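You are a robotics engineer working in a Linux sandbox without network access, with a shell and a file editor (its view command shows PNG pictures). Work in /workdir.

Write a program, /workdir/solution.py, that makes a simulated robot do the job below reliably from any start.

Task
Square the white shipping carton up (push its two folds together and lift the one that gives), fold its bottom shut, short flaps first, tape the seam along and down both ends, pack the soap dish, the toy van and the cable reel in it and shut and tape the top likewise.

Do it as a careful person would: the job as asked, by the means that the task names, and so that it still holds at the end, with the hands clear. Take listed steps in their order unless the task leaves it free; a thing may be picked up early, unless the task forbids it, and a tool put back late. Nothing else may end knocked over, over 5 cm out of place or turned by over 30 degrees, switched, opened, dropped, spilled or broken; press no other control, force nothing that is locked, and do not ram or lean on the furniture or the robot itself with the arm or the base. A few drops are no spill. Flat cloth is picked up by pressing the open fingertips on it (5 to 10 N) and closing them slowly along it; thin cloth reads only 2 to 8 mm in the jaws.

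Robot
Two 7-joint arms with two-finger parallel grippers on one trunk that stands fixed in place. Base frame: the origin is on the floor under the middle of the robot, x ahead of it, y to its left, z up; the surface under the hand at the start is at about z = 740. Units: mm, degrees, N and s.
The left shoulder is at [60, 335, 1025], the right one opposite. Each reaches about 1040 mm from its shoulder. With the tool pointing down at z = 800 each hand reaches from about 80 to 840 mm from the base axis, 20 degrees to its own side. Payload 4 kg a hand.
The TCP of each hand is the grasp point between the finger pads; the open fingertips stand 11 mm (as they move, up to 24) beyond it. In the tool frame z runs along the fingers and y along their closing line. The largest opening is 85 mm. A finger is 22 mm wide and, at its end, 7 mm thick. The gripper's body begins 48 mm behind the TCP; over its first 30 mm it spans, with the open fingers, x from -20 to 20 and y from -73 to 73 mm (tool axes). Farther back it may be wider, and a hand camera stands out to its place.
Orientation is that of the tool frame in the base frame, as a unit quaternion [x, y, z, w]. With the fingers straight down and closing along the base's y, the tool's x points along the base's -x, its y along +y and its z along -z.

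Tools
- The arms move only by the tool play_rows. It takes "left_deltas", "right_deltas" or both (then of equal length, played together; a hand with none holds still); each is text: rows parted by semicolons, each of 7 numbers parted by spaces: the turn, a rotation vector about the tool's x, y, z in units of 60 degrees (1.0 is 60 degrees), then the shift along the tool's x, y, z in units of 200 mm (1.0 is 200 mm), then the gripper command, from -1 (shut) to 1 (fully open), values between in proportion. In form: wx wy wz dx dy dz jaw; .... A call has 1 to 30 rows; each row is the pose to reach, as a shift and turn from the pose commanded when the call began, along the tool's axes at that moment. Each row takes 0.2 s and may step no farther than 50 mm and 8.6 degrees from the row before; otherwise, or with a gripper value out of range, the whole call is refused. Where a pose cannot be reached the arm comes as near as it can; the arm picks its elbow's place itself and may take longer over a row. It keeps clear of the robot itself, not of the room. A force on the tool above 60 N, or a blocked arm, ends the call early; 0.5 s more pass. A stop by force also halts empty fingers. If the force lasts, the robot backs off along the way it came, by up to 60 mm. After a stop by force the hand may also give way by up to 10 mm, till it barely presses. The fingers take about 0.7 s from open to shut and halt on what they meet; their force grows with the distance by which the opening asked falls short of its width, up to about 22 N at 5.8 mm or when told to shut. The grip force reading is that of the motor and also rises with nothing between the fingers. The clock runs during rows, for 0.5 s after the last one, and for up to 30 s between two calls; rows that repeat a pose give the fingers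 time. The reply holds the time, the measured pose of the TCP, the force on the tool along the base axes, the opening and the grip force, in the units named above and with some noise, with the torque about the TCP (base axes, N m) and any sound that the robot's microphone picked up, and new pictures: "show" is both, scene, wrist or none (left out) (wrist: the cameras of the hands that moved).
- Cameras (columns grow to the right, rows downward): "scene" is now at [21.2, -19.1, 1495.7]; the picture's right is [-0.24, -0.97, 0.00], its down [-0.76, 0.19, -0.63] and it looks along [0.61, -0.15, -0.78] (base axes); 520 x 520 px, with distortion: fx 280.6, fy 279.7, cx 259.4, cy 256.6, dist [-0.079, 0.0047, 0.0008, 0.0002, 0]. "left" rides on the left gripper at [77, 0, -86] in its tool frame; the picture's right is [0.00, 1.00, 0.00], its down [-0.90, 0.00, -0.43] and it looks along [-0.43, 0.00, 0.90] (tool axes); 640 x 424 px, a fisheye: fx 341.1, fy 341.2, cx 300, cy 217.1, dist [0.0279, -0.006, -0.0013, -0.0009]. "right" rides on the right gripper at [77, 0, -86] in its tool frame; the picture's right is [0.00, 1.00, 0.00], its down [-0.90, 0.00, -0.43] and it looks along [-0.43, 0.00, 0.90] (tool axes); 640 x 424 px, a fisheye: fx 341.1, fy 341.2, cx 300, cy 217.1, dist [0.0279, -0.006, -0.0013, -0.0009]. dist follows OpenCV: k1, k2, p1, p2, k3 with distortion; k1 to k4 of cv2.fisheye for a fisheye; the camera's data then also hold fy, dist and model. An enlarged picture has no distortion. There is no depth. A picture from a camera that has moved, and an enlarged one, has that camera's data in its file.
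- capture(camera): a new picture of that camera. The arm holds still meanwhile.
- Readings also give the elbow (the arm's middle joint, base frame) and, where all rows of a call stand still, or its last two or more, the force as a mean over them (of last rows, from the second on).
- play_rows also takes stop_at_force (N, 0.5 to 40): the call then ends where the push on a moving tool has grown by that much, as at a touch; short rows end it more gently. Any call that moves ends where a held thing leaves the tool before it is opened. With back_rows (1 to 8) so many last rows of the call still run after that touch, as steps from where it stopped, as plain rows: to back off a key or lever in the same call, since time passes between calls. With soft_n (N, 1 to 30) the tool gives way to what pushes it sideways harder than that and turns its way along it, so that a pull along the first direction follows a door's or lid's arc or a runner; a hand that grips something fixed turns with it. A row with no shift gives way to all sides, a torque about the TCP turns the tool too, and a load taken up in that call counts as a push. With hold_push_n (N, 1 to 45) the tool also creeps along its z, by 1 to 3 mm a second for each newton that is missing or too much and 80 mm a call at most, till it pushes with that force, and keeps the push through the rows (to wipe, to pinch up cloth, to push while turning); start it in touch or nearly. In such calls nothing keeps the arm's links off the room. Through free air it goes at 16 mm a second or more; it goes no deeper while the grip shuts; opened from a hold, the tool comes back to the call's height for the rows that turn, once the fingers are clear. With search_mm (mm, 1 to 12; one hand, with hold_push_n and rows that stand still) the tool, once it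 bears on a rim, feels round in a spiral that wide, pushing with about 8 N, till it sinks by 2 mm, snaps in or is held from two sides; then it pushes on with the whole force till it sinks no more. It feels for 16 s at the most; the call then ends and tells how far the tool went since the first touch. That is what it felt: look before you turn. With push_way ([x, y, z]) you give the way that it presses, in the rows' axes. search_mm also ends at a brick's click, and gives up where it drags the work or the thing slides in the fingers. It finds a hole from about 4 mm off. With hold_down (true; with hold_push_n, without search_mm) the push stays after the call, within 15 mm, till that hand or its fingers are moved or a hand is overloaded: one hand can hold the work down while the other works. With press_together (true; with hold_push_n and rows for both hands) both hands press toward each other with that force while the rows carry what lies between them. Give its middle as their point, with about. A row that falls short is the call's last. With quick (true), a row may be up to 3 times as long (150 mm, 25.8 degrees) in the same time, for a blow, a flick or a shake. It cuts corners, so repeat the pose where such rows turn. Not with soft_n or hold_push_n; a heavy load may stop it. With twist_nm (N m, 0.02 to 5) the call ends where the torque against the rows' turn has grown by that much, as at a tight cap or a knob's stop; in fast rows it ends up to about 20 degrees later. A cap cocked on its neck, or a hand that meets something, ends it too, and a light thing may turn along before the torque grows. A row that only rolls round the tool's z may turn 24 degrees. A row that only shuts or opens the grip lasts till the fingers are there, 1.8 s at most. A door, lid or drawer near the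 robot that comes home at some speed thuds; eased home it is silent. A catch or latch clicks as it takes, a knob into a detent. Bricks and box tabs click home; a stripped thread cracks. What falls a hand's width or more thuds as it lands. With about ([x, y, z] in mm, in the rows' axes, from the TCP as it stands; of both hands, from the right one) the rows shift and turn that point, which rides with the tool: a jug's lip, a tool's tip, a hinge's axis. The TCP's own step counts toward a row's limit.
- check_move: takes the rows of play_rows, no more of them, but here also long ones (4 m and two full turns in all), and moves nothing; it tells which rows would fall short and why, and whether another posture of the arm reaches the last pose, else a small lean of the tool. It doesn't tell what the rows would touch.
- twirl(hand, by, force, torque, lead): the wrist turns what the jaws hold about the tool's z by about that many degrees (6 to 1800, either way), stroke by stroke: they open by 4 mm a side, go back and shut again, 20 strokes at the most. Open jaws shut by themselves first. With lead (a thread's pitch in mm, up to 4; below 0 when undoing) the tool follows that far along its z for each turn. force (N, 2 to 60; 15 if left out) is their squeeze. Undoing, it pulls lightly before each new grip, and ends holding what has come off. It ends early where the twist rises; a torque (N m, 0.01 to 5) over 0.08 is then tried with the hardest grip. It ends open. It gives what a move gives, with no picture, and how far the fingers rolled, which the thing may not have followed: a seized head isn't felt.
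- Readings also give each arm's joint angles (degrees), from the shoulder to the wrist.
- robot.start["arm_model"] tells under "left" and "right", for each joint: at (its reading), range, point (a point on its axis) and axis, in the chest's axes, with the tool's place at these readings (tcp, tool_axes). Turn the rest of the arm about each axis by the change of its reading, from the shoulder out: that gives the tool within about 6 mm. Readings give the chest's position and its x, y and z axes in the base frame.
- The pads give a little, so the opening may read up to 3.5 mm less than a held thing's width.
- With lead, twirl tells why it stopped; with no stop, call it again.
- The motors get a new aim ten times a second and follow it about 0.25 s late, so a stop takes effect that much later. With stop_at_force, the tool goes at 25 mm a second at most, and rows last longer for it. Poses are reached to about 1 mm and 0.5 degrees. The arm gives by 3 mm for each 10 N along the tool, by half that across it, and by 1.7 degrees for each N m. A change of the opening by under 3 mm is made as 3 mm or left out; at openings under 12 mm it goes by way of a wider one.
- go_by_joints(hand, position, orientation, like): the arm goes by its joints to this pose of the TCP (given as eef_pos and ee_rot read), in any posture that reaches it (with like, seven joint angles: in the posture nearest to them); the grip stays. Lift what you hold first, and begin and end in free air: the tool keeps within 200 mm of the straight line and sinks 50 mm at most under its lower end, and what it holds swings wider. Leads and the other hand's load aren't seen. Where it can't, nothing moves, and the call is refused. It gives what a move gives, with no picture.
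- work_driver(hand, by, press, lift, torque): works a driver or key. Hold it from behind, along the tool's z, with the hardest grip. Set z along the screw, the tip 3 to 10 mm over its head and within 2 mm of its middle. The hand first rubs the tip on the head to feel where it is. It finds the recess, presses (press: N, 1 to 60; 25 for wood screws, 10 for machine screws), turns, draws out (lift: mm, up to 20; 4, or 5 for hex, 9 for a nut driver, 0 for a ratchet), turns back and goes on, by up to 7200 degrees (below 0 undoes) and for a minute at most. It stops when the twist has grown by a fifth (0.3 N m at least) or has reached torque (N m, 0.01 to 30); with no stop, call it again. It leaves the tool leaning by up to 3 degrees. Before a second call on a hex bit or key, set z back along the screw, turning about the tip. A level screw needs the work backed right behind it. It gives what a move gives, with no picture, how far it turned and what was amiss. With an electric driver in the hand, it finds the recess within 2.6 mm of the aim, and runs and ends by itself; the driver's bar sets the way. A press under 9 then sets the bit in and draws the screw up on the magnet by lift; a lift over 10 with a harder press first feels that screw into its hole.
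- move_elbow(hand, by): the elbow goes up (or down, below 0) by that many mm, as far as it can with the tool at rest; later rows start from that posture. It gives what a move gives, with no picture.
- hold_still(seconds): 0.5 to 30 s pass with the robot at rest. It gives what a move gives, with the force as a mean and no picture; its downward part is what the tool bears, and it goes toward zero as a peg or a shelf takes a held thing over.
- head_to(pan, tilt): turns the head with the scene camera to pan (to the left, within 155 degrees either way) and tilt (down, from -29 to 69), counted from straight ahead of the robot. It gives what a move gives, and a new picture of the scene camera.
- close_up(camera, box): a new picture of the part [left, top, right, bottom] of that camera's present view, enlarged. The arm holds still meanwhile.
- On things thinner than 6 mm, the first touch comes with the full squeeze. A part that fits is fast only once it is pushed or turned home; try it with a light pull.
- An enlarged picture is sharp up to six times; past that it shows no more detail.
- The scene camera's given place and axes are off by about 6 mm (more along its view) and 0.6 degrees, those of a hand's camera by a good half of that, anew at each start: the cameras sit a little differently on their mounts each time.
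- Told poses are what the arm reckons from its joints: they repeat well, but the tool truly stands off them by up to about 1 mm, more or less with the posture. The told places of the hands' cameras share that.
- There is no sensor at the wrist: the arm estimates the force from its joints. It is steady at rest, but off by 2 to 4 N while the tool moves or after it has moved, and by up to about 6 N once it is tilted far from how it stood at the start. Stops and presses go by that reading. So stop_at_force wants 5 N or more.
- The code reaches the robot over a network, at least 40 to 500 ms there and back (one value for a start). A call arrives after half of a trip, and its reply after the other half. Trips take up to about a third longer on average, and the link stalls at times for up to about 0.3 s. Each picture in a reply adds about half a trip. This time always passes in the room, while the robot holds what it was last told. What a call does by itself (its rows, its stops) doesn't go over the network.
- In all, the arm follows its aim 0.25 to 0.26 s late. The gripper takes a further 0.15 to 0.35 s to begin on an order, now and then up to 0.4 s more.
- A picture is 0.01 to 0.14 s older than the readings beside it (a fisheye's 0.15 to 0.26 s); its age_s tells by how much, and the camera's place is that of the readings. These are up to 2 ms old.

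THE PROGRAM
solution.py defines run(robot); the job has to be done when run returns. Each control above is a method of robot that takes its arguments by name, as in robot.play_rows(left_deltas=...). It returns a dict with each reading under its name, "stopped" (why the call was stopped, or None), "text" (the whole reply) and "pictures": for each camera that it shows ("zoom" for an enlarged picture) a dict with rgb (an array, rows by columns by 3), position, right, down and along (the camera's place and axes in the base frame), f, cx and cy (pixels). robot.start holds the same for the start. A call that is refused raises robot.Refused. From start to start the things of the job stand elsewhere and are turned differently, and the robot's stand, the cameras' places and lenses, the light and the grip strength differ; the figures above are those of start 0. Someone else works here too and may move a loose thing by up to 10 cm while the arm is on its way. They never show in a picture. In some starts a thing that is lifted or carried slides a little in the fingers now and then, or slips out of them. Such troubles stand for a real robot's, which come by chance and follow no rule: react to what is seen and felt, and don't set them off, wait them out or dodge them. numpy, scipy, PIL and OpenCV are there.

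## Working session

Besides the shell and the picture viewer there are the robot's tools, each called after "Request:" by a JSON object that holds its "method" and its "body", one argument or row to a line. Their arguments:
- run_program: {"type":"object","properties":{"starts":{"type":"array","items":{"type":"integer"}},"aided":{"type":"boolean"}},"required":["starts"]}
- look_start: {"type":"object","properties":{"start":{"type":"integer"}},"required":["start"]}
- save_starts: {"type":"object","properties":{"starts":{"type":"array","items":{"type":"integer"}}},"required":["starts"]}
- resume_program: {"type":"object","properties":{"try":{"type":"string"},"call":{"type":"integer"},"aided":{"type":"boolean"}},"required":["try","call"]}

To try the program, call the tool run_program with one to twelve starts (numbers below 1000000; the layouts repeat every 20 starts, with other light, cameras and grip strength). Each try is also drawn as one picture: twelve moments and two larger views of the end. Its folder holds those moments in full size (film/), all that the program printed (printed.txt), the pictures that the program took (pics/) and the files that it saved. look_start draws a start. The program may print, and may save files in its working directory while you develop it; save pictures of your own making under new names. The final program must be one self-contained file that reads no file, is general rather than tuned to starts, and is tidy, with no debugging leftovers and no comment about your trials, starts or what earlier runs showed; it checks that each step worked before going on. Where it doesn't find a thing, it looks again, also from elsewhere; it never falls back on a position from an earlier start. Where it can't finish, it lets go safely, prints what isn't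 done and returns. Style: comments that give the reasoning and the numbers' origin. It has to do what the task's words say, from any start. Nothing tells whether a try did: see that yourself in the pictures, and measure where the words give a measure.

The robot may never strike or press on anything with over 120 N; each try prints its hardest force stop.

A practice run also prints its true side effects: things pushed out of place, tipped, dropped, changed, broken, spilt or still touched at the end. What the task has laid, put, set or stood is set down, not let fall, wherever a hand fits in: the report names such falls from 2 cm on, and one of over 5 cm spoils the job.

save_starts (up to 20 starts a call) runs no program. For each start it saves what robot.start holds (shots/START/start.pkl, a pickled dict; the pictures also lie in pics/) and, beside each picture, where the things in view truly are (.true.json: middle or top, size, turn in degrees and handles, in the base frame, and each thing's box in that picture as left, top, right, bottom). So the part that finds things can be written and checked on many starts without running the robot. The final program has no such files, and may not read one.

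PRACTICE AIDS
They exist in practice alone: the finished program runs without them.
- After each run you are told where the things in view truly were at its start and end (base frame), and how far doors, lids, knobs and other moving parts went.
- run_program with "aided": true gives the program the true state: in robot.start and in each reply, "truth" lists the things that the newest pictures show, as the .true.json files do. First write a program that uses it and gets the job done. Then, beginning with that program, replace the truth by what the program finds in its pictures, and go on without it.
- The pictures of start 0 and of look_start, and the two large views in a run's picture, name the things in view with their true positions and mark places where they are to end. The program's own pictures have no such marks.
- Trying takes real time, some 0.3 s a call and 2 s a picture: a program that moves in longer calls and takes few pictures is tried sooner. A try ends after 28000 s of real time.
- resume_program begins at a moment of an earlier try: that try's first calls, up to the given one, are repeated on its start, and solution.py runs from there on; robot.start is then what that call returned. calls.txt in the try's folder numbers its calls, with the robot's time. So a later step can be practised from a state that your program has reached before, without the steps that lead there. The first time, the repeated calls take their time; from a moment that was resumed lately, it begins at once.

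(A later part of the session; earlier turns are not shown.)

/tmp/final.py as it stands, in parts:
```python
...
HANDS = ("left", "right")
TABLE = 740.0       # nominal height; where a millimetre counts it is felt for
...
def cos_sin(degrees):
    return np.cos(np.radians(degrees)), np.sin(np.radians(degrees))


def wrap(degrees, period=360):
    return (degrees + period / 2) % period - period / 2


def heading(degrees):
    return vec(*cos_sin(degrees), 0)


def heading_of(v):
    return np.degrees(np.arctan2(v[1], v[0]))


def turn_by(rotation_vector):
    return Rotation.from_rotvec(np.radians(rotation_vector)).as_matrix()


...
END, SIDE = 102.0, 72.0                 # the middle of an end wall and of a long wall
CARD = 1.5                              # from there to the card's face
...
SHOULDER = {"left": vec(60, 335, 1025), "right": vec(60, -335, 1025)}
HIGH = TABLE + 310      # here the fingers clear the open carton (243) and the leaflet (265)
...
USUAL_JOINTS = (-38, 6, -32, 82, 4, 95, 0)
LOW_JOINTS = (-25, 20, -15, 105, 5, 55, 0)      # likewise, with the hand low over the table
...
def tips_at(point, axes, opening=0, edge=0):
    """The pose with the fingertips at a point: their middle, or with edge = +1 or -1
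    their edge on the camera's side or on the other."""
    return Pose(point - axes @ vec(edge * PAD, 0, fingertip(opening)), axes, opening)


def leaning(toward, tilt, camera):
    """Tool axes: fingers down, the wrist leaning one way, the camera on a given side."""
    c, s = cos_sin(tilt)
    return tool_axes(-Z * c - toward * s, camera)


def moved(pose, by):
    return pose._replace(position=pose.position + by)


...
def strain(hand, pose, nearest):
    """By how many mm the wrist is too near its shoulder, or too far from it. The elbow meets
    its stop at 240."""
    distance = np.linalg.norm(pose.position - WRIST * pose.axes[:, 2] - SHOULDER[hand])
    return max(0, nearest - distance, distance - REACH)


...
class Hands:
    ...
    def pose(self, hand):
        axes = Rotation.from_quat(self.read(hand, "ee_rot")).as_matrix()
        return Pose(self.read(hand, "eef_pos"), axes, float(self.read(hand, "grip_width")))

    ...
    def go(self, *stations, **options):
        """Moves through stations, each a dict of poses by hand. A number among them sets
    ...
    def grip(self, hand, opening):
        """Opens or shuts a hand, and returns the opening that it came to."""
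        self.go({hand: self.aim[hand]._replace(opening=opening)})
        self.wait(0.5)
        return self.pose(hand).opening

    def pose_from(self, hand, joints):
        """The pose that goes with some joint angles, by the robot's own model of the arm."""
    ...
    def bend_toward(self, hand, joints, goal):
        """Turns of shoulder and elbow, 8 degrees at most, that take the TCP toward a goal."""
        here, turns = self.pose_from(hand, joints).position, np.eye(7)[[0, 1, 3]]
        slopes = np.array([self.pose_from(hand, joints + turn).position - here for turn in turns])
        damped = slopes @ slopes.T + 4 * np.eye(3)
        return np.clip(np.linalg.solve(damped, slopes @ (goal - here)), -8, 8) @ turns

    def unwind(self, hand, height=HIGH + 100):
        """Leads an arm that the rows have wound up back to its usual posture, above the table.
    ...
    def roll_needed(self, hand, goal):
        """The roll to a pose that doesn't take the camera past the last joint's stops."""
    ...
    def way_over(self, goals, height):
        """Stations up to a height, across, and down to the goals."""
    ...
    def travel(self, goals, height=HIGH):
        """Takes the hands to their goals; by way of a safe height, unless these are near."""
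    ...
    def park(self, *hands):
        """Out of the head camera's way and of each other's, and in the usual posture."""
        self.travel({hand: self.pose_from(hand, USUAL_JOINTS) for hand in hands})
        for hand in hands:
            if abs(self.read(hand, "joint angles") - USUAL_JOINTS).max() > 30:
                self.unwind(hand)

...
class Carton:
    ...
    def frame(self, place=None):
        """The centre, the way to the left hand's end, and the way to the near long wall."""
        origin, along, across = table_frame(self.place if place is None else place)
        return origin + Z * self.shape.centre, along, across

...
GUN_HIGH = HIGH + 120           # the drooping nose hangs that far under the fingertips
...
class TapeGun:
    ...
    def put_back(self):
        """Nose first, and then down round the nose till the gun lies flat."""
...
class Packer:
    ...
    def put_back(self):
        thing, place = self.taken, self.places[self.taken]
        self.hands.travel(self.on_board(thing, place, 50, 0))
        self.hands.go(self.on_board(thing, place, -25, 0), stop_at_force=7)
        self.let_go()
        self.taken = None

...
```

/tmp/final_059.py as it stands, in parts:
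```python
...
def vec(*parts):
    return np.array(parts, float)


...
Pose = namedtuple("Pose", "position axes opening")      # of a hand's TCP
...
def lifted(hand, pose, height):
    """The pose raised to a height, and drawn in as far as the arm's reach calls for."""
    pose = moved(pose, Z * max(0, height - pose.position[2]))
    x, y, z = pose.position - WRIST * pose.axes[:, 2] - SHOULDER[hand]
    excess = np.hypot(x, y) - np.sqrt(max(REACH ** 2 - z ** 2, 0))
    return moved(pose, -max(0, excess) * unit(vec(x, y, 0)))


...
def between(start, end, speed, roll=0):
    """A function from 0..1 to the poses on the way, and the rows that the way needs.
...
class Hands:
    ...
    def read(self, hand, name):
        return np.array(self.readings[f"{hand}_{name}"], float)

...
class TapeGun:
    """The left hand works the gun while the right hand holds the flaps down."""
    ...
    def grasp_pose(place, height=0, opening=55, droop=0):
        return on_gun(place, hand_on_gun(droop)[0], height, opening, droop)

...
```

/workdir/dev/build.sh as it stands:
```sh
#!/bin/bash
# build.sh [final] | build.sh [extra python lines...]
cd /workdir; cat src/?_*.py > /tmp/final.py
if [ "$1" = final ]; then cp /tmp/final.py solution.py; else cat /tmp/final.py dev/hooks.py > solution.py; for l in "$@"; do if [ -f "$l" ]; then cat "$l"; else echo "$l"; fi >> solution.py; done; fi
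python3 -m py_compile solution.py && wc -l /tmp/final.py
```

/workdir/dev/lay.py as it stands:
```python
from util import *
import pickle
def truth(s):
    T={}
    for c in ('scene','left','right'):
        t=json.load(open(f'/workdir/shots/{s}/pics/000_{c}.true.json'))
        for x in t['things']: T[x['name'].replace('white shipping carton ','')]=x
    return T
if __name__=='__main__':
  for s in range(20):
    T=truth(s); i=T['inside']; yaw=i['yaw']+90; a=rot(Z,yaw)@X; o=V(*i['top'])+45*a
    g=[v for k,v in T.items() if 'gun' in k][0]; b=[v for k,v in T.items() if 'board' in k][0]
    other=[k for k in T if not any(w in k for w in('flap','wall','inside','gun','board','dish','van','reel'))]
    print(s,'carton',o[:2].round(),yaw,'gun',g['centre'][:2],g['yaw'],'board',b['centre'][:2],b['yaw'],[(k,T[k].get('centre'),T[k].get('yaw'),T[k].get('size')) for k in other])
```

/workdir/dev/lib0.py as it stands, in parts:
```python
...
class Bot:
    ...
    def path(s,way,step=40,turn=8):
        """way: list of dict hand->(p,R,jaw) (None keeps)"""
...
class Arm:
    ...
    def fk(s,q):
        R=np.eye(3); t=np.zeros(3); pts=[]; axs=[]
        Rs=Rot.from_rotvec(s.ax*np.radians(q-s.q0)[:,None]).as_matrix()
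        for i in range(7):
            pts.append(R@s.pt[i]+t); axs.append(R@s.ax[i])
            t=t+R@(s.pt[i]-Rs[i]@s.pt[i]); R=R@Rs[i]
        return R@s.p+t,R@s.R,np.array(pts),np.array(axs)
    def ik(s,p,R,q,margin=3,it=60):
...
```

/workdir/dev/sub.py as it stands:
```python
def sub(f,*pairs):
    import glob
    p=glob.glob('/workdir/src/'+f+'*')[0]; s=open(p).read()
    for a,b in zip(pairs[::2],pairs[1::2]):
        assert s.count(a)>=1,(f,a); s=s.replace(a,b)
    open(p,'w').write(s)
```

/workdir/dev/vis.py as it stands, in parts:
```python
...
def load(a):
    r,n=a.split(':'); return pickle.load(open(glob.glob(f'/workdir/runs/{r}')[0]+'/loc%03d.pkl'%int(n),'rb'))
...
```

View /tmp/m.png

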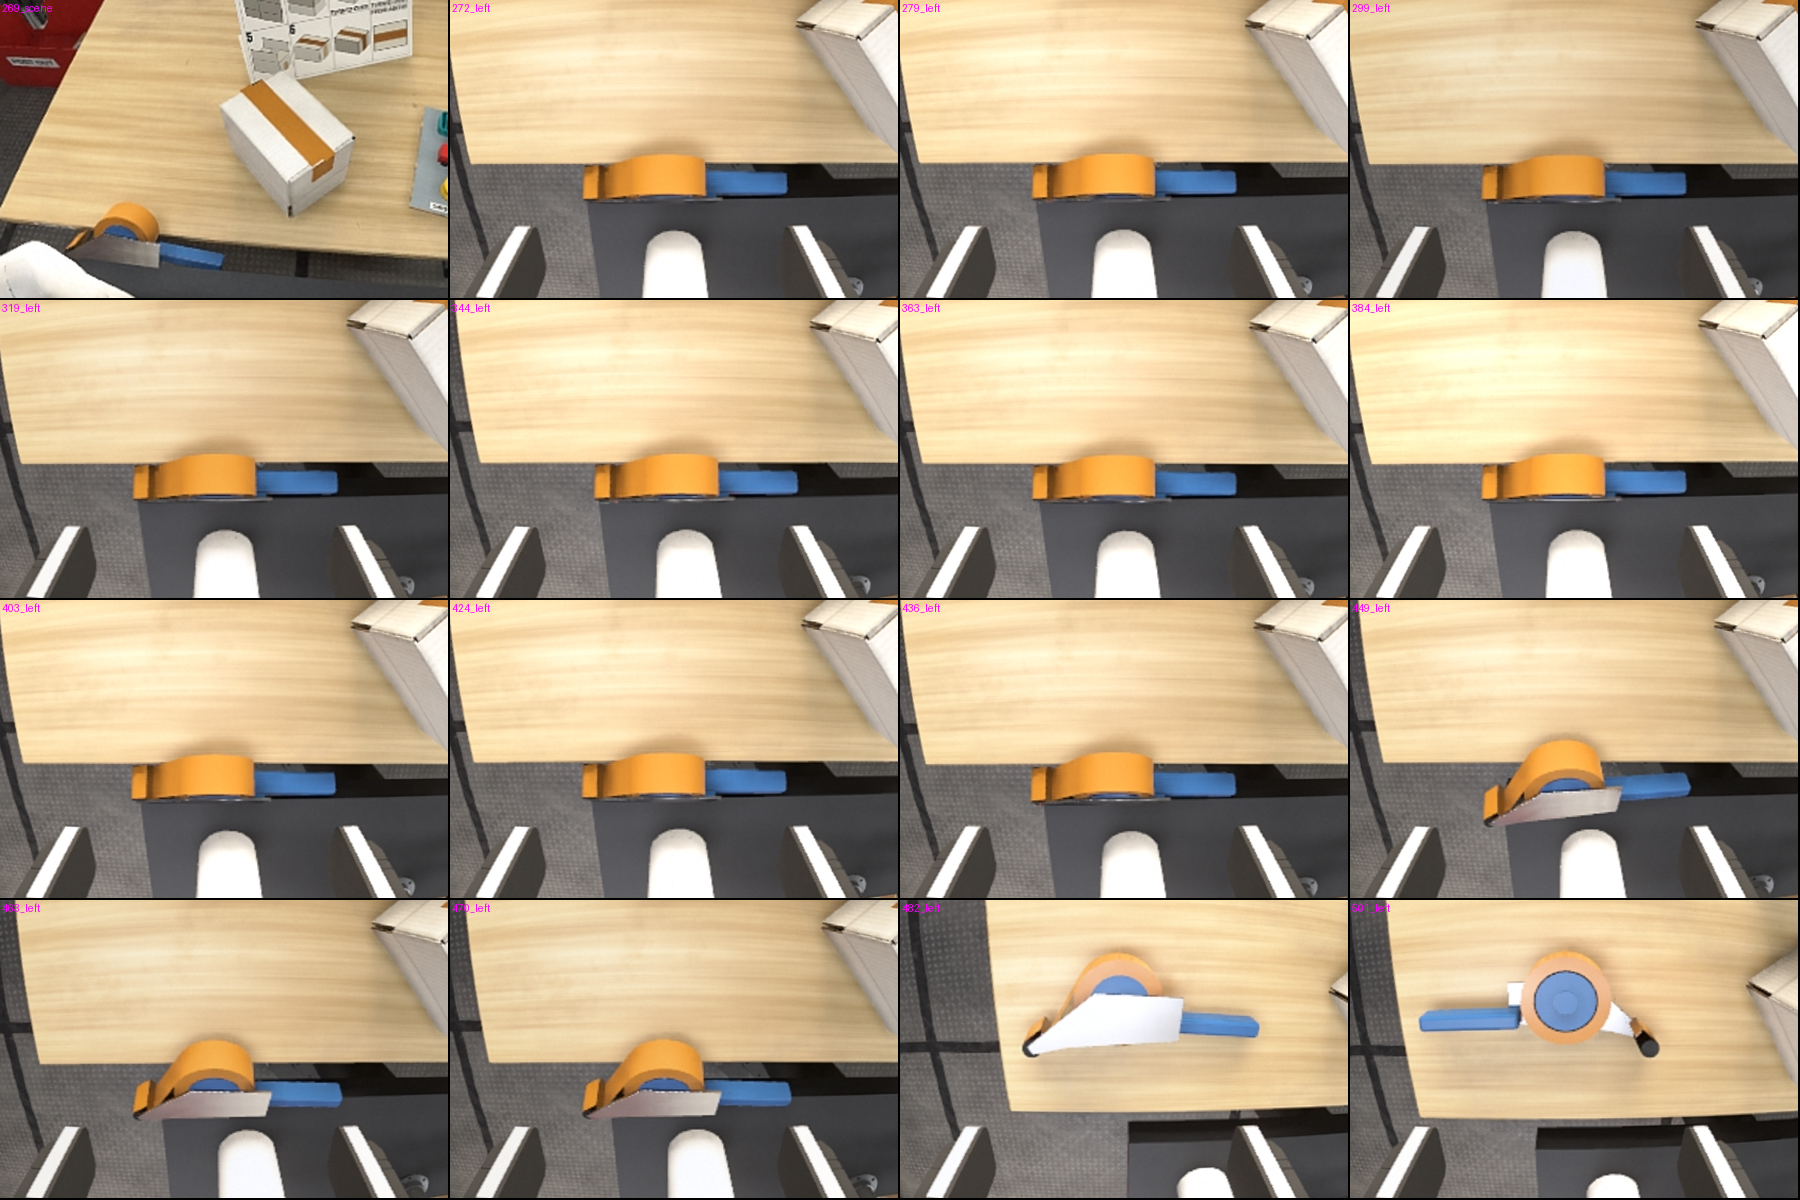

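```bash
cd /workdir; cp -r src /tmp/src_059
cat > /tmp/sim_pb.py <<'EOF'
import sys; sys.path.insert(0,'/workdir/dev')
import lib0, pickle, numpy as np, glob
from lay import truth
exec(''.join(open(f).read() for f in sorted(glob.glob('/workdir/src/?_*.py'))))
np.set_printoptions(precision=0,suppress=True,linewidth=200)
st=pickle.load(open('/workdir/shots/2/start.pkl','rb')); arm=lib0.Arm(st,'left')
homes=[]
for n in range(20):
    g={**truth((n+20)%40),**truth(n)}.get('blue tape gun')
    if g: homes.append(vec(*g['centre'][:2],g['yaw']))
print(np.array(homes).T)
classes=dict(A=[115,-45,85,92,4,50,20],A2=[122,-73,64,101,52,55,-14],B=[119,-32,112,100,150,-48,-125],C=[-30,21,-23,98,124,-61,-106],C2=[13,18,37,103,110,-78,-95],D=[10,20,30,85,-66,83,68])
for name,q0 in classes.items():
    p,R,pts,_=arm.fk(np.array(q0,float)); start=Pose(p,R,0); print(name,p,R[:,2]*100,R[:,0]*100,'elbow',pts[3])
    for roll in (180,-180):
        worst=[];ends=[]
        for home in homes:
            goal=TapeGun.grasp_pose(home,25,0,38)['left']; up=lifted('left',start,1110)
            f,n=between(up,lifted('left',goal,1110),235,roll); way=[f((k+1)/n) for k in range(n)]
            g,m=between(way[-1],goal,235); way+=[g((k+1)/m) for k in range(m)]
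            way+=[TapeGun.grasp_pose(home,0,0,d)['left'] for d in np.linspace(38,0,7)]
            q=np.array(q0,float); w=0
            for ps in way: q,e=arm.ik(ps.position,ps.axes,q,margin=1,it=25); w=max(w,e)
            worst.append(w); ends.append(q)
        ends=np.array(ends); print('  roll',roll,'rows',n,'bad',sum(w>3 for w in worst),'min',ends.min(0),'max',ends.max(0))
EOF
python3 /tmp/sim_pb.py
```

```text
[[515. 447. 471. 434. 508. 492. 490. 474. 456. 444. 417. 462. 440. 505. 422. 451. 476. 428.]
 [356. 438. 474. 423. 445. 495. 360. 425. 313. 493. 470. 319. 551. 405. 373. 530. 334. 390.]
 [ 11.  -6.   6. -14. -21.   9.   0.  -3. -23.   4.   5.  -6.  16.  12.  -5.  -8.  -4.  14.]]
A [ 564.  193. 1171.] [ 33. -77. -56.] [ 67. -23.  71.] elbow [ 194.  591. 1327.]
  roll 180 rows 18 bad 0 min [104. -84.  85. 113.  78.  77.  94.] max [135. -74.  98. 131.  83.  91. 150.]
  roll -180 rows 29 bad 6 min [ 136.  -40.  162.  112.   -6.   18. -174.] max [ 174.  -32.  174.  130.   27.   31. -160.]
A2 [ 568.  198. 1105.] [ 35. -77. -54.] [ 65. -21.  73.] elbow [ 280.  665. 1153.]
  roll 180 rows 18 bad 0 min [104. -84.  84. 113.  82.  87.  92.] max [135. -82.  90. 131.  83.  91. 150.]
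  roll -180 rows 29 bad 6 min [ 129.  -43.  150.  112.   -6.   18. -174.] max [ 174.  -32.  174.  130.   37.   35. -174.]
B [ 560.  193. 1106.] [ 32. -76. -56.] [ 67. -24.  70.] elbow [ 178.  514. 1385.]
  roll 180 rows 18 bad 18 min [138. -38. 174. 114. 174. -27.   2.] max [174. -32. 174. 132. 174. -15.  50.]
  roll -180 rows 29 bad 18 min [   4.  -43.  128.  112.   -6. -116. -174.] max [ 174.   90.  174.  144.  120.   35. -170.]
C [ 565.  185. 1105.] [ 32. -77. -55.] [ 66. -24.  72.] elbow [ 186.  409. 1418.]
  roll 180 rows 18 bad 0 min [-20.  34.  11. 112. 142. -31.   2.] max [ 16.  39.  26. 130. 166. -23.  59.]
  roll -180 rows 29 bad 18 min [ -16.   87.  111.  144.   99. -116. -174.] max [  18.   91.  174.  144.  174. -116. -174.]
C2 [ 548.  199. 1107.] [ 35. -75. -56.] [ 65. -23.  72.] elbow [ 192.  306. 1424.]
  roll 180 rows 18 bad 0 min [-15.  34.  15. 112. 142. -33.  10.] max [ 16.  40.  26. 130. 160. -23.  60.]
  roll -180 rows 29 bad 18 min [ -16.   87.  111.  144.   99. -116. -174.] max [  18.   91.  174.  144.  174. -116. -174.]
D [ 585.  175. 1175.] [ 29. -77. -57.] [ 67. -26.  70.] elbow [ 206.  310. 1419.]
  roll 180 rows 17 bad 0 min [-70.  33. -76. 110.  -5.  20. 141.] max [  2.  69.   4. 129.  74.  71. 174.]
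  roll -180 rows 29 bad 0 min [  10.   38.   42.  113.  -65.   31. -134.] max [ 39.  56.  67. 131. -52.  58. -86.]
```

```bash
cd /workdir; cat > /tmp/sim_pb2.py <<'EOF'
exec(open('/tmp/sim_pb.py').read().split("for name,q0")[0].replace("print(np.array(homes).T)",""))
import re
def aslant(pose,home,l): return Pose(pose.position+Z*l, turn_by(-l*heading(home[2]))@pose.axes, 0)
def rolled(pose,elbow):
    x,y,_=(elbow-pose.position)@pose.axes; return -heading_of((x,y))%360
def new_hint(hand,q,goal):
    elbow=SHOULDER[hand]*(vec(2.5,1.15,1.3) if q[0]<90 else vec(3,2.3,1.1))
    x,y,_=(elbow-goal.position)@goal.axes
    return wrap(180*(abs(q[4])<90)-heading_of((x,y)))-q[6]
def old_hint(hand,start,elbow,goal): return rolled(goal,SHOULDER[hand]*vec(2.5,1.15,1.3))-rolled(start,elbow)
def chosen(start,end,roll):
    _,_,z,w=Rotation.from_matrix(start.axes.T@end.axes).as_quat(); return roll+wrap(np.degrees(2*np.arctan2(z,w))-roll)
for name,q0 in classes.items():
    q0=np.array(q0,float); p,R,pts,_=arm.fk(q0); start=Pose(p,R,0)
    for l in ((0,6,8,10,12) if name=='B' else (8,)):
        worst=[];ends=[];rolls=[]
        for home in homes:
            goal=aslant(TapeGun.grasp_pose(home,25,0,38)['left'],home,l); up=lifted('left',start,1110); roll=new_hint('left',q0,goal); rolls.append(chosen(start,goal,roll))
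            f,n=between(up,lifted('left',goal,1110),235,roll); way=[f((k+1)/n) for k in range(n)]
            g,m=between(way[-1],goal,235); way+=[g((k+1)/m) for k in range(m)]
            way+=[aslant(TapeGun.grasp_pose(home,0,0,d)['left'],home,l) for d in np.linspace(38,0,7)]
            q=q0.copy(); w=0
            for ps in way: q,e=arm.ik(ps.position,ps.axes,q,margin=1,it=25); w=max(w,e)
            worst.append(w); ends.append(q)
        ends=np.array(ends); print(name,'lean',l,'rolls',round(min(rolls)),round(max(rolls)),'bad',sum(w>3 for w in worst),round(max(worst)),'min',ends.min(0),'max',ends.max(0), goal.axes[:,2]*100)
arms={h:lib0.Arm(st,h) for h in HANDS}; n=0
for f in sorted(glob.glob('/workdir/runs/05[036]_*/log.txt')):
    last={}
    for line in open(f):
        m=re.match(r'(\d+) t\d+ JOINTS (\w+) \[.*\] \[(.*)\]',line)
        if m: last[m[2]]=np.array(m[3].split(),float); continue
        for h,q in re.findall(r'\| ([LR]) p.*? q\[(.*?)\]',line):
            h={'L':'left','R':'right'}[h]; q=np.array(q.split(),float)
            if ' travel ' in line and h in last:
                n+=1; p,R,pts,_=arms[h].fk(last[h]); s=Pose(p,R,0); g=Pose(*arms[h].fk(q)[:2],0)
                a,b=chosen(s,g,old_hint(h,s,pts[3],g)),chosen(s,g,new_hint(h,last[h],g))
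                if abs(a-b)>1: print(f.split('/')[-2],line.split()[0],h,last[h],q,round(a),round(b))
            last[h]=q
print(n,'travels')
EOF
python3 /tmp/sim_pb2.py | cut -c1-200 | head -70
```

```text
A lean 8 rolls 128 165 bad 0 0 min [ 99. -89.  79. 107.  75.  74. 100.] max [129. -77.  93. 129.  80.  92. 158.] [  3. -14. -99.]
A2 lean 8 rolls 128 165 bad 0 0 min [ 99. -93.  76. 107.  76.  87.  97.] max [130. -83.  88. 129.  84.  95. 158.] [  3. -14. -99.]
B lean 0 rolls 128 167 bad 18 137 min [138. -38. 174. 114. 174. -27.   2.] max [174. -32. 174. 132. 174. -15.  50.] [   0.    0. -100.]
B lean 6 rolls 128 165 bad 18 92 min [138. -40. 173. 109. 173. -36.   2.] max [170. -32. 174. 129. 174. -20.  50.] [  3. -10. -99.]
B lean 8 rolls 128 164 bad 7 23 min [137. -40. 170. 107. 172. -39.   5.] max [168. -32. 174. 128. 174. -20.  50.] [  3. -14. -99.]
B lean 10 rolls 128 164 bad 2 5 min [134. -41. 165. 105. 173. -42.   5.] max [165. -33. 174. 128. 174. -20.  50.] [  4. -17. -98.]
B lean 12 rolls 128 163 bad 0 0 min [131. -41. 162. 103. 173. -44.   6.] max [161. -33. 174. 128. 174. -21.  51.] [  5. -20. -98.]
C lean 8 rolls 127 164 bad 0 0 min [-39.  33. -11. 106. 172. -40.   1.] max [ -8.  40.  -2. 127. 173. -20.  48.] [  3. -14. -99.]
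C2 lean 8 rolls 128 164 bad 0 0 min [-19.  32.  13. 106. 140. -43.  26.] max [  7.  41.  23. 128. 154. -26.  68.] [  3. -14. -99.]
D lean 8 rolls -233 131 bad 0 0 min [ -30.   35.  -23.  107.  -65.   21. -114.] max [ 33.  56.  66. 129.  14.  66. 174.] [  3. -14. -99.]
050_start60 44 right [-29.  43. -50. 104. -28.  45.  94.] [-34.  35. -57. 108. -31.  41.  98.] -8 -368
050_start60 55 right [  35.   29.   -5.   78.   -5.   68. -128.] [ -7.  27. -51.  87.   8.  64.  49.] -181 179
050_start60 166 right [  1.   3. -52. 108.   6.  56. 138.] [  6.   1. -46. 111.   5.  51. -12.] 151 -209
050_start60 203 right [ 36.  37. -55.  89.  58.  75.  76.] [-30.   5. -22.  82.   3.  95.   1.] 187 -173
050_start60 226 right [ 20.  53. -62.  63.  44.  86. 108.] [-34.   6. -27.  82.   3.  95.   1.] 186 -174
050_start60 251 right [ 24.  55. -63.  56.  47.  90. 108.] [-36.   6. -30.  82.   4.  95.   0.] 186 -174
050_start60 261 right [-11.  40. -24. 100.   0.  42. -88.] [  34.   46.  -27.   58.    7.   72. -119.] -15 345
050_start60 274 right [  34.   47.  -27.   57.    6.   72. -118.] [  11.   23.  -23.   89.   -5.   61. -120.] 25 385
050_start60 281 right [  28.   34.  -17.   84.    2.   57. -132.] [-13.  38. -65.  94.  25.  56.  36.] -180 180
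050_start60 389 right [ 21.   7. -33. 117.   9.  43. 134.] [-13.   5.  -3.  83.   1.  95.   4.] 199 -161
050_start61 26 right [   5.   15.  -25.  118.  -18.   40. -106.] [-18.   5.  -9.  82.   2.  95.   3.] -84 276
050_start61 44 right [-28.  42. -48. 104. -30.  46.  95.] [-32.  33. -54. 108. -34.  42. 100.] -8 -368
050_start61 55 right [  35.   29.   -4.   77.   -6.   68. -127.] [ -5.  26. -48.  86.   6.  64.  51.] -182 178
050_start61 193 right [ 17.   1. -36. 109.   4.  55. 139.] [ 17.   0. -35. 111.   4.  51. -12.] 152 -208
050_start61 230 right [ 36.  37. -54.  89.  57.  75.  76.] [-26.   4. -18.  83.   2.  95.   2.] 185 -175
050_start61 234 right [   0.   33.   -8.   87.    5.   60. -131.] [   1.   32.   -7.   89.    5.   59. -132.] 1 361
050_start61 241 right [   1.   39.   -7.   95.    6.   46. -133.] [ 18.  56. -70.  62.  51.  90. 105.] -301 59
050_start61 254 right [ 18.  56. -69.  63.  50.  89. 106.] [-44.   7. -39.  82.   5.  95.  -1.] 187 -173
050_start61 258 right [  -6.   27.  -27.  101.   14.   56. -145.] [  -6.   27.  -27.  101.   14.   56. -147.] 2 362
050_start61 265 right [  -3.   35.  -23.  107.   20.   42. -152.] [ 27.  64. -80.  49.  64. 100. 104.] -301 59
050_start61 280 right [ 23.  62. -79.  55.  61.  98. 103.] [-64.  11. -66.  82.  11.  96.  -8.] 187 -173
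050_start61 290 right [ -16.   19.  -31.  117.   -7.   42. -106.] [-33.   6. -26.  82.   4.  95.   1.] -91 269
050_start61 297 right [ -16.   20.  -29.  114.   -7.   44. -103.] [ -15.   18.  -29.  117.   -8.   42. -105.] 2 362
050_start61 303 right [ -10.   30.  -25.  123.   -5.   24. -105.] [  31.   48.  -36.   58.   14.   72. -123.] -32 328
050_start61 316 right [  29.   47.  -35.   60.   12.   71. -122.] [   2.   24.  -34.   90.    1.   61. -123.] 23 383
050_start61 323 right [  21.   34.  -26.   86.    9.   56. -136.] [-18.  44. -76.  95.  35.  61.  29.] -180 180
050_start63 36 right [  28.   27.   -9.   97.  -18.   46. -113.] [-35.   6. -28.  82.   4.  95.   1.] -82 278
050_start63 67 right [  32.   30.  -13.   76.   -1.   68. -132.] [-10.  32. -60.  85.  16.  65.  42.] -179 181
050_start63 184 right [ 11.   5. -46. 106.   7.  56. 137.] [ 17.   2. -36. 110.   4.  51.  -8.] 150 -210
050_start63 221 right [ 39.  36. -50.  88.  55.  73.  78.] [-23.   5. -14.  83.   2.  95.   2.] 187 -173
050_start63 225 right [  18.   59.    8.   35.   -7.   86. -110.] [  19.   56.    9.   42.   -7.   83. -111.] 1 361
050_start63 232 right [  19.   60.    9.   50.   -8.   71. -110.] [ 26.  48. -46.  61.  33.  82. 115.] -279 81
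050_start63 245 right [ 26.  48. -46.  61.  33.  83. 115.] [-17.   5.  -8.  82.   2.  95.   3.] 187 -173
050_start63 249 right [  26.   44.   13.   66.  -10.   72. -110.] [  26.   44.   14.   66.  -10.   72. -111.] 2 362
050_start63 256 right [  27.   49.   13.   72.  -12.   60. -109.] [ 36.  53. -39.  46.  30.  88. 117.] -277 83
050_start63 271 right [ 32.  50. -41.  54.  30.  85. 116.] [-12.   4.  -2.  84.   1.  94.   4.] 186 -174
050_start63 287 right [  5.  44. -16.  89.  -6.  49. -84.] [  39.   46.  -17.   56.   -2.   72. -115.] -6 354
050_start63 300 right [  40.   46.  -15.   56.   -3.   73. -114.] [  20.   23.  -12.   88.   -9.   62. -117.] 24 384
050_start63 307 right [  35.   33.   -7.   83.   -5.   58. -128.] [ -5.  33. -51.  93.  14.  54.  44.] -180 180
050_start63 572 right [  7.  12. -54. 116.  19.  44. 124.] [-31.   5. -24.  82.   3.  95.   1.] 202 -158
050_start64 27 right [  18.   13.  -15.  119.  -22.   39. -106.] [-5.  4.  5. 83.  0. 95.  4.] -83 277
050_start64 61 right [  34.   29.   -8.   77.   -4.   68. -129.] [ -9.  28. -54.  86.  10.  64.  47.] -179 181
050_start64 180 right [ 23.  -2. -34. 111.   3.  56. 140.] [ 16.  -2. -38. 113.   2.  51. -10.] 153 -207
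050_start64 217 right [ 36.  36. -54.  89.  57.  74.  77.] [-27.   5. -20.  82.   3.  95.   2.] 185 -175
050_start64 240 right [ 19.  54. -64.  63.  46.  88. 108.] [-37.   6. -31.  82.   4.  95.   1.] 186 -174
050_start64 265 right [ 24.  56. -65.  55.  49.  91. 108.] [-41.   7. -36.  82.   5.  95.  -1.] 186 -174
050_start64 282 right [-26.  37. -23. 107.  -2.  41. -79.] [  32.   47.  -32.   58.   10.   72. -121.] -22 338
050_start64 295 right [  33.   47.  -30.   57.    9.   73. -120.] [   7.   24.  -29.   89.   -1.   61. -122.] 24 384
050_start64 302 right [  25.   34.  -22.   84.    6.   57. -135.] [-15.  42. -71.  94.  31.  59.  31.] -179 181
050_start64 420 right [ 18.   5. -40. 119.  10.  43. 132.] [-22.   5. -14.  82.   2.  95.   2.] 202 -158
050_start65 32 right [   9.   23.  -27.  107.   -8.   40. -125.] [-24.   5. -17.  82.   3.  95.   2.] -92 268
050_start65 61 right [  34.   29.   -8.   78.   -4.   67. -129.] [ -9.  29. -55.  86.  10.  65.  47.] -180 180
050_start65 164 right [ 23.   4. -32. 106.   5.  56. 138.] [ 27.   2. -26. 109.   4.  51.  -9.] 149 -211
050_start65 182 right [-38.  49. -69. 111.  -6.  30.  79.] [-38.  49. -69. 111.  -6.  30.  79.] 0 -360
050_start65 189 right [-32.  57. -60. 107.  -7.  33.  82.] [-37.  50. -66. 112.  -8.  28.  83.] -5 -365
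050_start65 201 right [ 39.  34. -48.  89.  53.  72.  79.] [-19.   5. -10.  82.   2.  95.   3.] 186 -174
050_start65 212 right [ 24.  44.   5.  84.  -4.  52. -79.] [ 24.  47. -46.  63.  32.  82. 115.] -240 120
050_start65 225 right [ 25.  47. -45.  63.  31.  81. 116.] [-15.   4.  -6.  84.   1.  94.   3.] 187 -173
050_start65 238 right [ 25.  36.   8. 102.  -7.  44. -75.] [ 35.  52. -38.  49.  29.  87. 117.] -241 119
050_start65 253 right [ 30.  48. -40.  56.  29.  84. 117.] [-11.   4.  -1.  84.   1.  94.   4.] 185 -175Traceback (most recent call last):
  File "/tmp/sim_pb2.py", line 37, in <module>
    if abs(a-b)>1: print(f.split('/')[-2],line.split()[0],h,last[h],q,round(a),round(b))
                   ~~~~~^^^^^^^^^^^^^^^^^^^^^^^^^^^^^^^^^^^^^^^^^^^^^^^^^^^^^^^^^^^^^^^^
BrokenPipeError: [Errno 32] Broken pipe
```

```bash
cd /workdir; cat dev/sub.py; cat > /tmp/ed.py <<'EOF'
import sys; sys.path.insert(0,'/workdir/dev')
from sub import sub
sub('d','''LOW_JOINTS = (-25, 20, -15, 105, 5, 55, 0)      # likewise, with the hand low over the table
''','',
'''    def bend_toward(self, hand, joints, goal):
        """Turns of shoulder and elbow, 8 degrees at most, that take the TCP toward a goal."""
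        here, turns = self.pose_from(hand, joints).position, np.eye(7)[[0, 1, 3]]
        slopes = np.array([self.pose_from(hand, joints + turn).position - here for turn in turns])
        damped = slopes @ slopes.T + 4 * np.eye(3)
        return np.clip(np.linalg.solve(damped, slopes @ (goal - here)), -8, 8) @ turns
''','''    def turned_over(self, hand):
        """Whether the rows have taken the shoulder, and the wrist, half a turn round."""
        return abs(self.read(hand, "joint angles")[[0, 4]]) > 80
''',
'''        steps of 12 degrees, and after a refusal the next one. The wrist would swing a load
        high over the carton; shoulder and elbow keep it low over the table's side instead.
        """
        aside = vec(500, np.copysign(470, SHOULDER[hand][1]), TABLE + 280)
        up = lifted(hand, self.aim[hand], height)
        way, end = [up.position], USUAL_JOINTS
        if hand in self.laden:
            way, end = [*way, vec(*aside[:2], up.position[2]), aside], LOW_JOINTS
        with suppress(OutOfReach):
            self.go(240, *({hand: up._replace(position=point)} for point in way))
        start, bend = self.read(hand, "joint angles"), 0
        for joints in np.linspace(start, end, int(abs(start - end).max() / 12) + 2)[1:]:
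            if hand in self.laden:
                bend = bend + self.bend_toward(hand, joints + bend, aside)
            pose, stop = self.pose_from(hand, joints + bend), None
''','''        steps of 12 degrees, and after a refusal the next one.
        """
        with suppress(OutOfReach):
            self.go(240, {hand: lifted(hand, self.aim[hand], height)})
        start = self.read(hand, "joint angles")
        steps = int(abs(start - USUAL_JOINTS).max() / 12) + 1
        for joints in np.linspace(start, USUAL_JOINTS, steps + 1)[1:]:
            pose, stop = self.pose_from(hand, joints), None
''',
'like=(joints + bend).tolist()','like=joints.tolist()',
'''    def way_over(self, goals, height):''','''    def way_over(self, goals, height, roll=None):''',
'''                              self.roll_needed(hand, goal)) for hand, goal in goals.items()}''',
'''                              roll or self.roll_needed(hand, goal)) for hand, goal in goals.items()}''')
sub('g','''        """Nose first, and then down round the nose till the gun lies flat."""
        hands = self.hands
        hands.unwind("left", GUN_HIGH)      # taping leaves the wrist turned over
        hands.travel(self.grasp_pose(self.home, 25, 0, self.droop), HIGH + 60)
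        hands.go(*(self.grasp_pose(self.home, 0, 0, droop)
                   for droop in np.linspace(self.droop, 0, 7)), stop_at_force=20)
        hands.laden.discard("left")
        self.at_home = True
        hands.grip("left", 55)
        hands.go(self.grasp_pose(self.home, 120))
''','''        """Nose first, and then down round the nose till the gun lies flat.

        Taping leaves the shoulder or the wrist turned over. Unwinding would swing the gun
        about near the table's edge, so it comes last. Till then the hand can only roll
        clockwise; and with both turned over, its joints' stops keep it 12 degrees aslant.
        """
        def at(height, droop):
            pose = self.grasp_pose(self.home, height + 79 * cos_sin(aslant)[1], 0, droop)["left"]
            tilt = turn_by(-aslant * heading(self.home[2]))     # onto the roll's edge, 79 mm out
            return {"left": pose._replace(axes=tilt @ pose.axes)}

        hands, over = self.hands, self.hands.turned_over("left")
        aslant = 14 * over.all()
        try:
            hands.go(240, *hands.way_over(at(25, self.droop), HIGH + 60, 120 * over.any()))
            hands.go(*(at(0, droop) for droop in np.linspace(self.droop, 0, 7)), stop_at_force=20)
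        except OutOfReach:
            hands.unwind("left", GUN_HIGH)
            raise
        hands.laden.discard("left")
        self.at_home = True
        hands.grip("left", 55)
        hands.unwind("left")
''',
'''            self.put_back()
            self.hands.park("left")
''','''            self.put_back()
''',
'80 * side * across - 15 * Z','80 * side * across')
sub('f','''        """Shut fingertips on the two end walls, above the centre of gravity."""
        centre, along, _ = self.frame(place)
        return {hand: tips_at(centre + side * along * (END + CARD + gap) + 25 * Z,
                              leaning(side * along, 18, along), edge=-side)
                for hand, side in zip(HANDS, (1, -1))}
''','''        """Shut fingertips on the two end walls, above the centre of gravity. The hands lean
        out to clear the flaps; at the end of an arm's reach only as far as they must."""
        def finger(hand, side):
            point = centre + side * along * (END + CARD + gap) + 25 * Z
            poses = (tips_at(point, leaning(side * along, lean, along), edge=-side)
                     for lean in (18, 9))
            return min(poses, key=lambda pose: strain(hand, moved(pose, 130 * Z), 0))

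        centre, along, _ = self.frame(place)
        return {hand: finger(hand, side) for hand, side in zip(HANDS, (1, -1))}
''')
EOF
python3 /tmp/ed.py; awk 'length>100 {print FILENAME": "FNR": "length}' src/*.py
cat > /tmp/sim_pb3.py <<'EOF'
exec(open('/tmp/sim_pb.py').read().split("for name,q0")[0].replace("print(np.array(homes).T)",""))
def aslant(pose,home,l): return Pose(pose.position+Z*79*cos_sin(l)[1], turn_by(-l*heading(home[2]))@pose.axes, 0)
for name,q0 in classes.items():
    q0=np.array(q0,float); p,R,pts,_=arm.fk(q0); start=Pose(p,R,0); l=14*(name=='B'); res=[]
    for home in homes:
        goal=aslant(TapeGun.grasp_pose(home,25,0,38)['left'],home,l); up=lifted('left',start,1110)
        f,n=between(up,lifted('left',goal,1110),235,120); way=[f((k+1)/n) for k in range(n)]
        g,m=between(way[-1],goal,235); way+=[g((k+1)/m) for k in range(m)]
        way+=[aslant(TapeGun.grasp_pose(home,0,0,d)['left'],home,l) for d in np.linspace(38,0,7)]
        q=q0.copy(); w=0
        for ps in way: q,e=arm.ik(ps.position,ps.axes,q,margin=1,it=25); w=max(w,e)
        w2=0
        for z in np.linspace(0,1150-way[-1].position[2],9): q,e=arm.ik(way[-1].position+Z*z,way[-1].axes,q,margin=1,it=25); w2=max(w2,e)
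        P=np.array([arm.fk(j)[0] for j in np.linspace(q,USUAL_JOINTS,30)]); E=np.array([arm.fk(j)[2][3] for j in np.linspace(q,USUAL_JOINTS,30)])
        res.append([w,w2,*P.min(0),*P.max(0),*E.max(0)])
    res=np.array(res); print(name,'err',res[:,:2].max(0),'tcp min',res[:,2:5].min(0),'max',res[:,5:8].max(0),'elbow max',res[:,8:].max(0))
EOF
python3 /tmp/sim_pb3.py
```

```text
def sub(f,*pairs):
    import glob
    p=glob.glob('/workdir/src/'+f+'*')[0]; s=open(p).read()
    for a,b in zip(pairs[::2],pairs[1::2]):
        assert s.count(a)>=1,(f,a); s=s.replace(a,b)
    open(p,'w').write(s)
A err [0. 0.] tcp min [ 281.  306. 1150.] max [ 479.  529. 1308.] elbow max [ 271.  621. 1445.]
A2 err [0. 0.] tcp min [ 281.  306. 1150.] max [ 479.  529. 1308.] elbow max [ 284.  621. 1445.]
B err [0. 0.] tcp min [ 379.  226. 1150.] max [ 690.  627. 1666.] elbow max [ 201.  430. 1446.]
C err [0. 0.] tcp min [ 379.  190. 1150.] max [ 759.  654. 1471.] elbow max [ 172.  363. 1444.]
C2 err [0. 0.] tcp min [ 379.  190. 1150.] max [ 761.  656. 1470.] elbow max [ 176.  363. 1444.]
D err [0. 0.] tcp min [ 379.  306. 1125.] max [ 479.  524. 1152.] elbow max [ 211.  594. 1445.]
```

```bash
cd /workdir; python3 - <<'EOF'
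import sys; sys.path.insert(0,'/workdir/dev')
from sub import sub
sub('d','[[0, 4]]) > 80','[[0, 4]]) > 90')
EOF
dev/build.sh
```

```text
1708 /tmp/final.py
```

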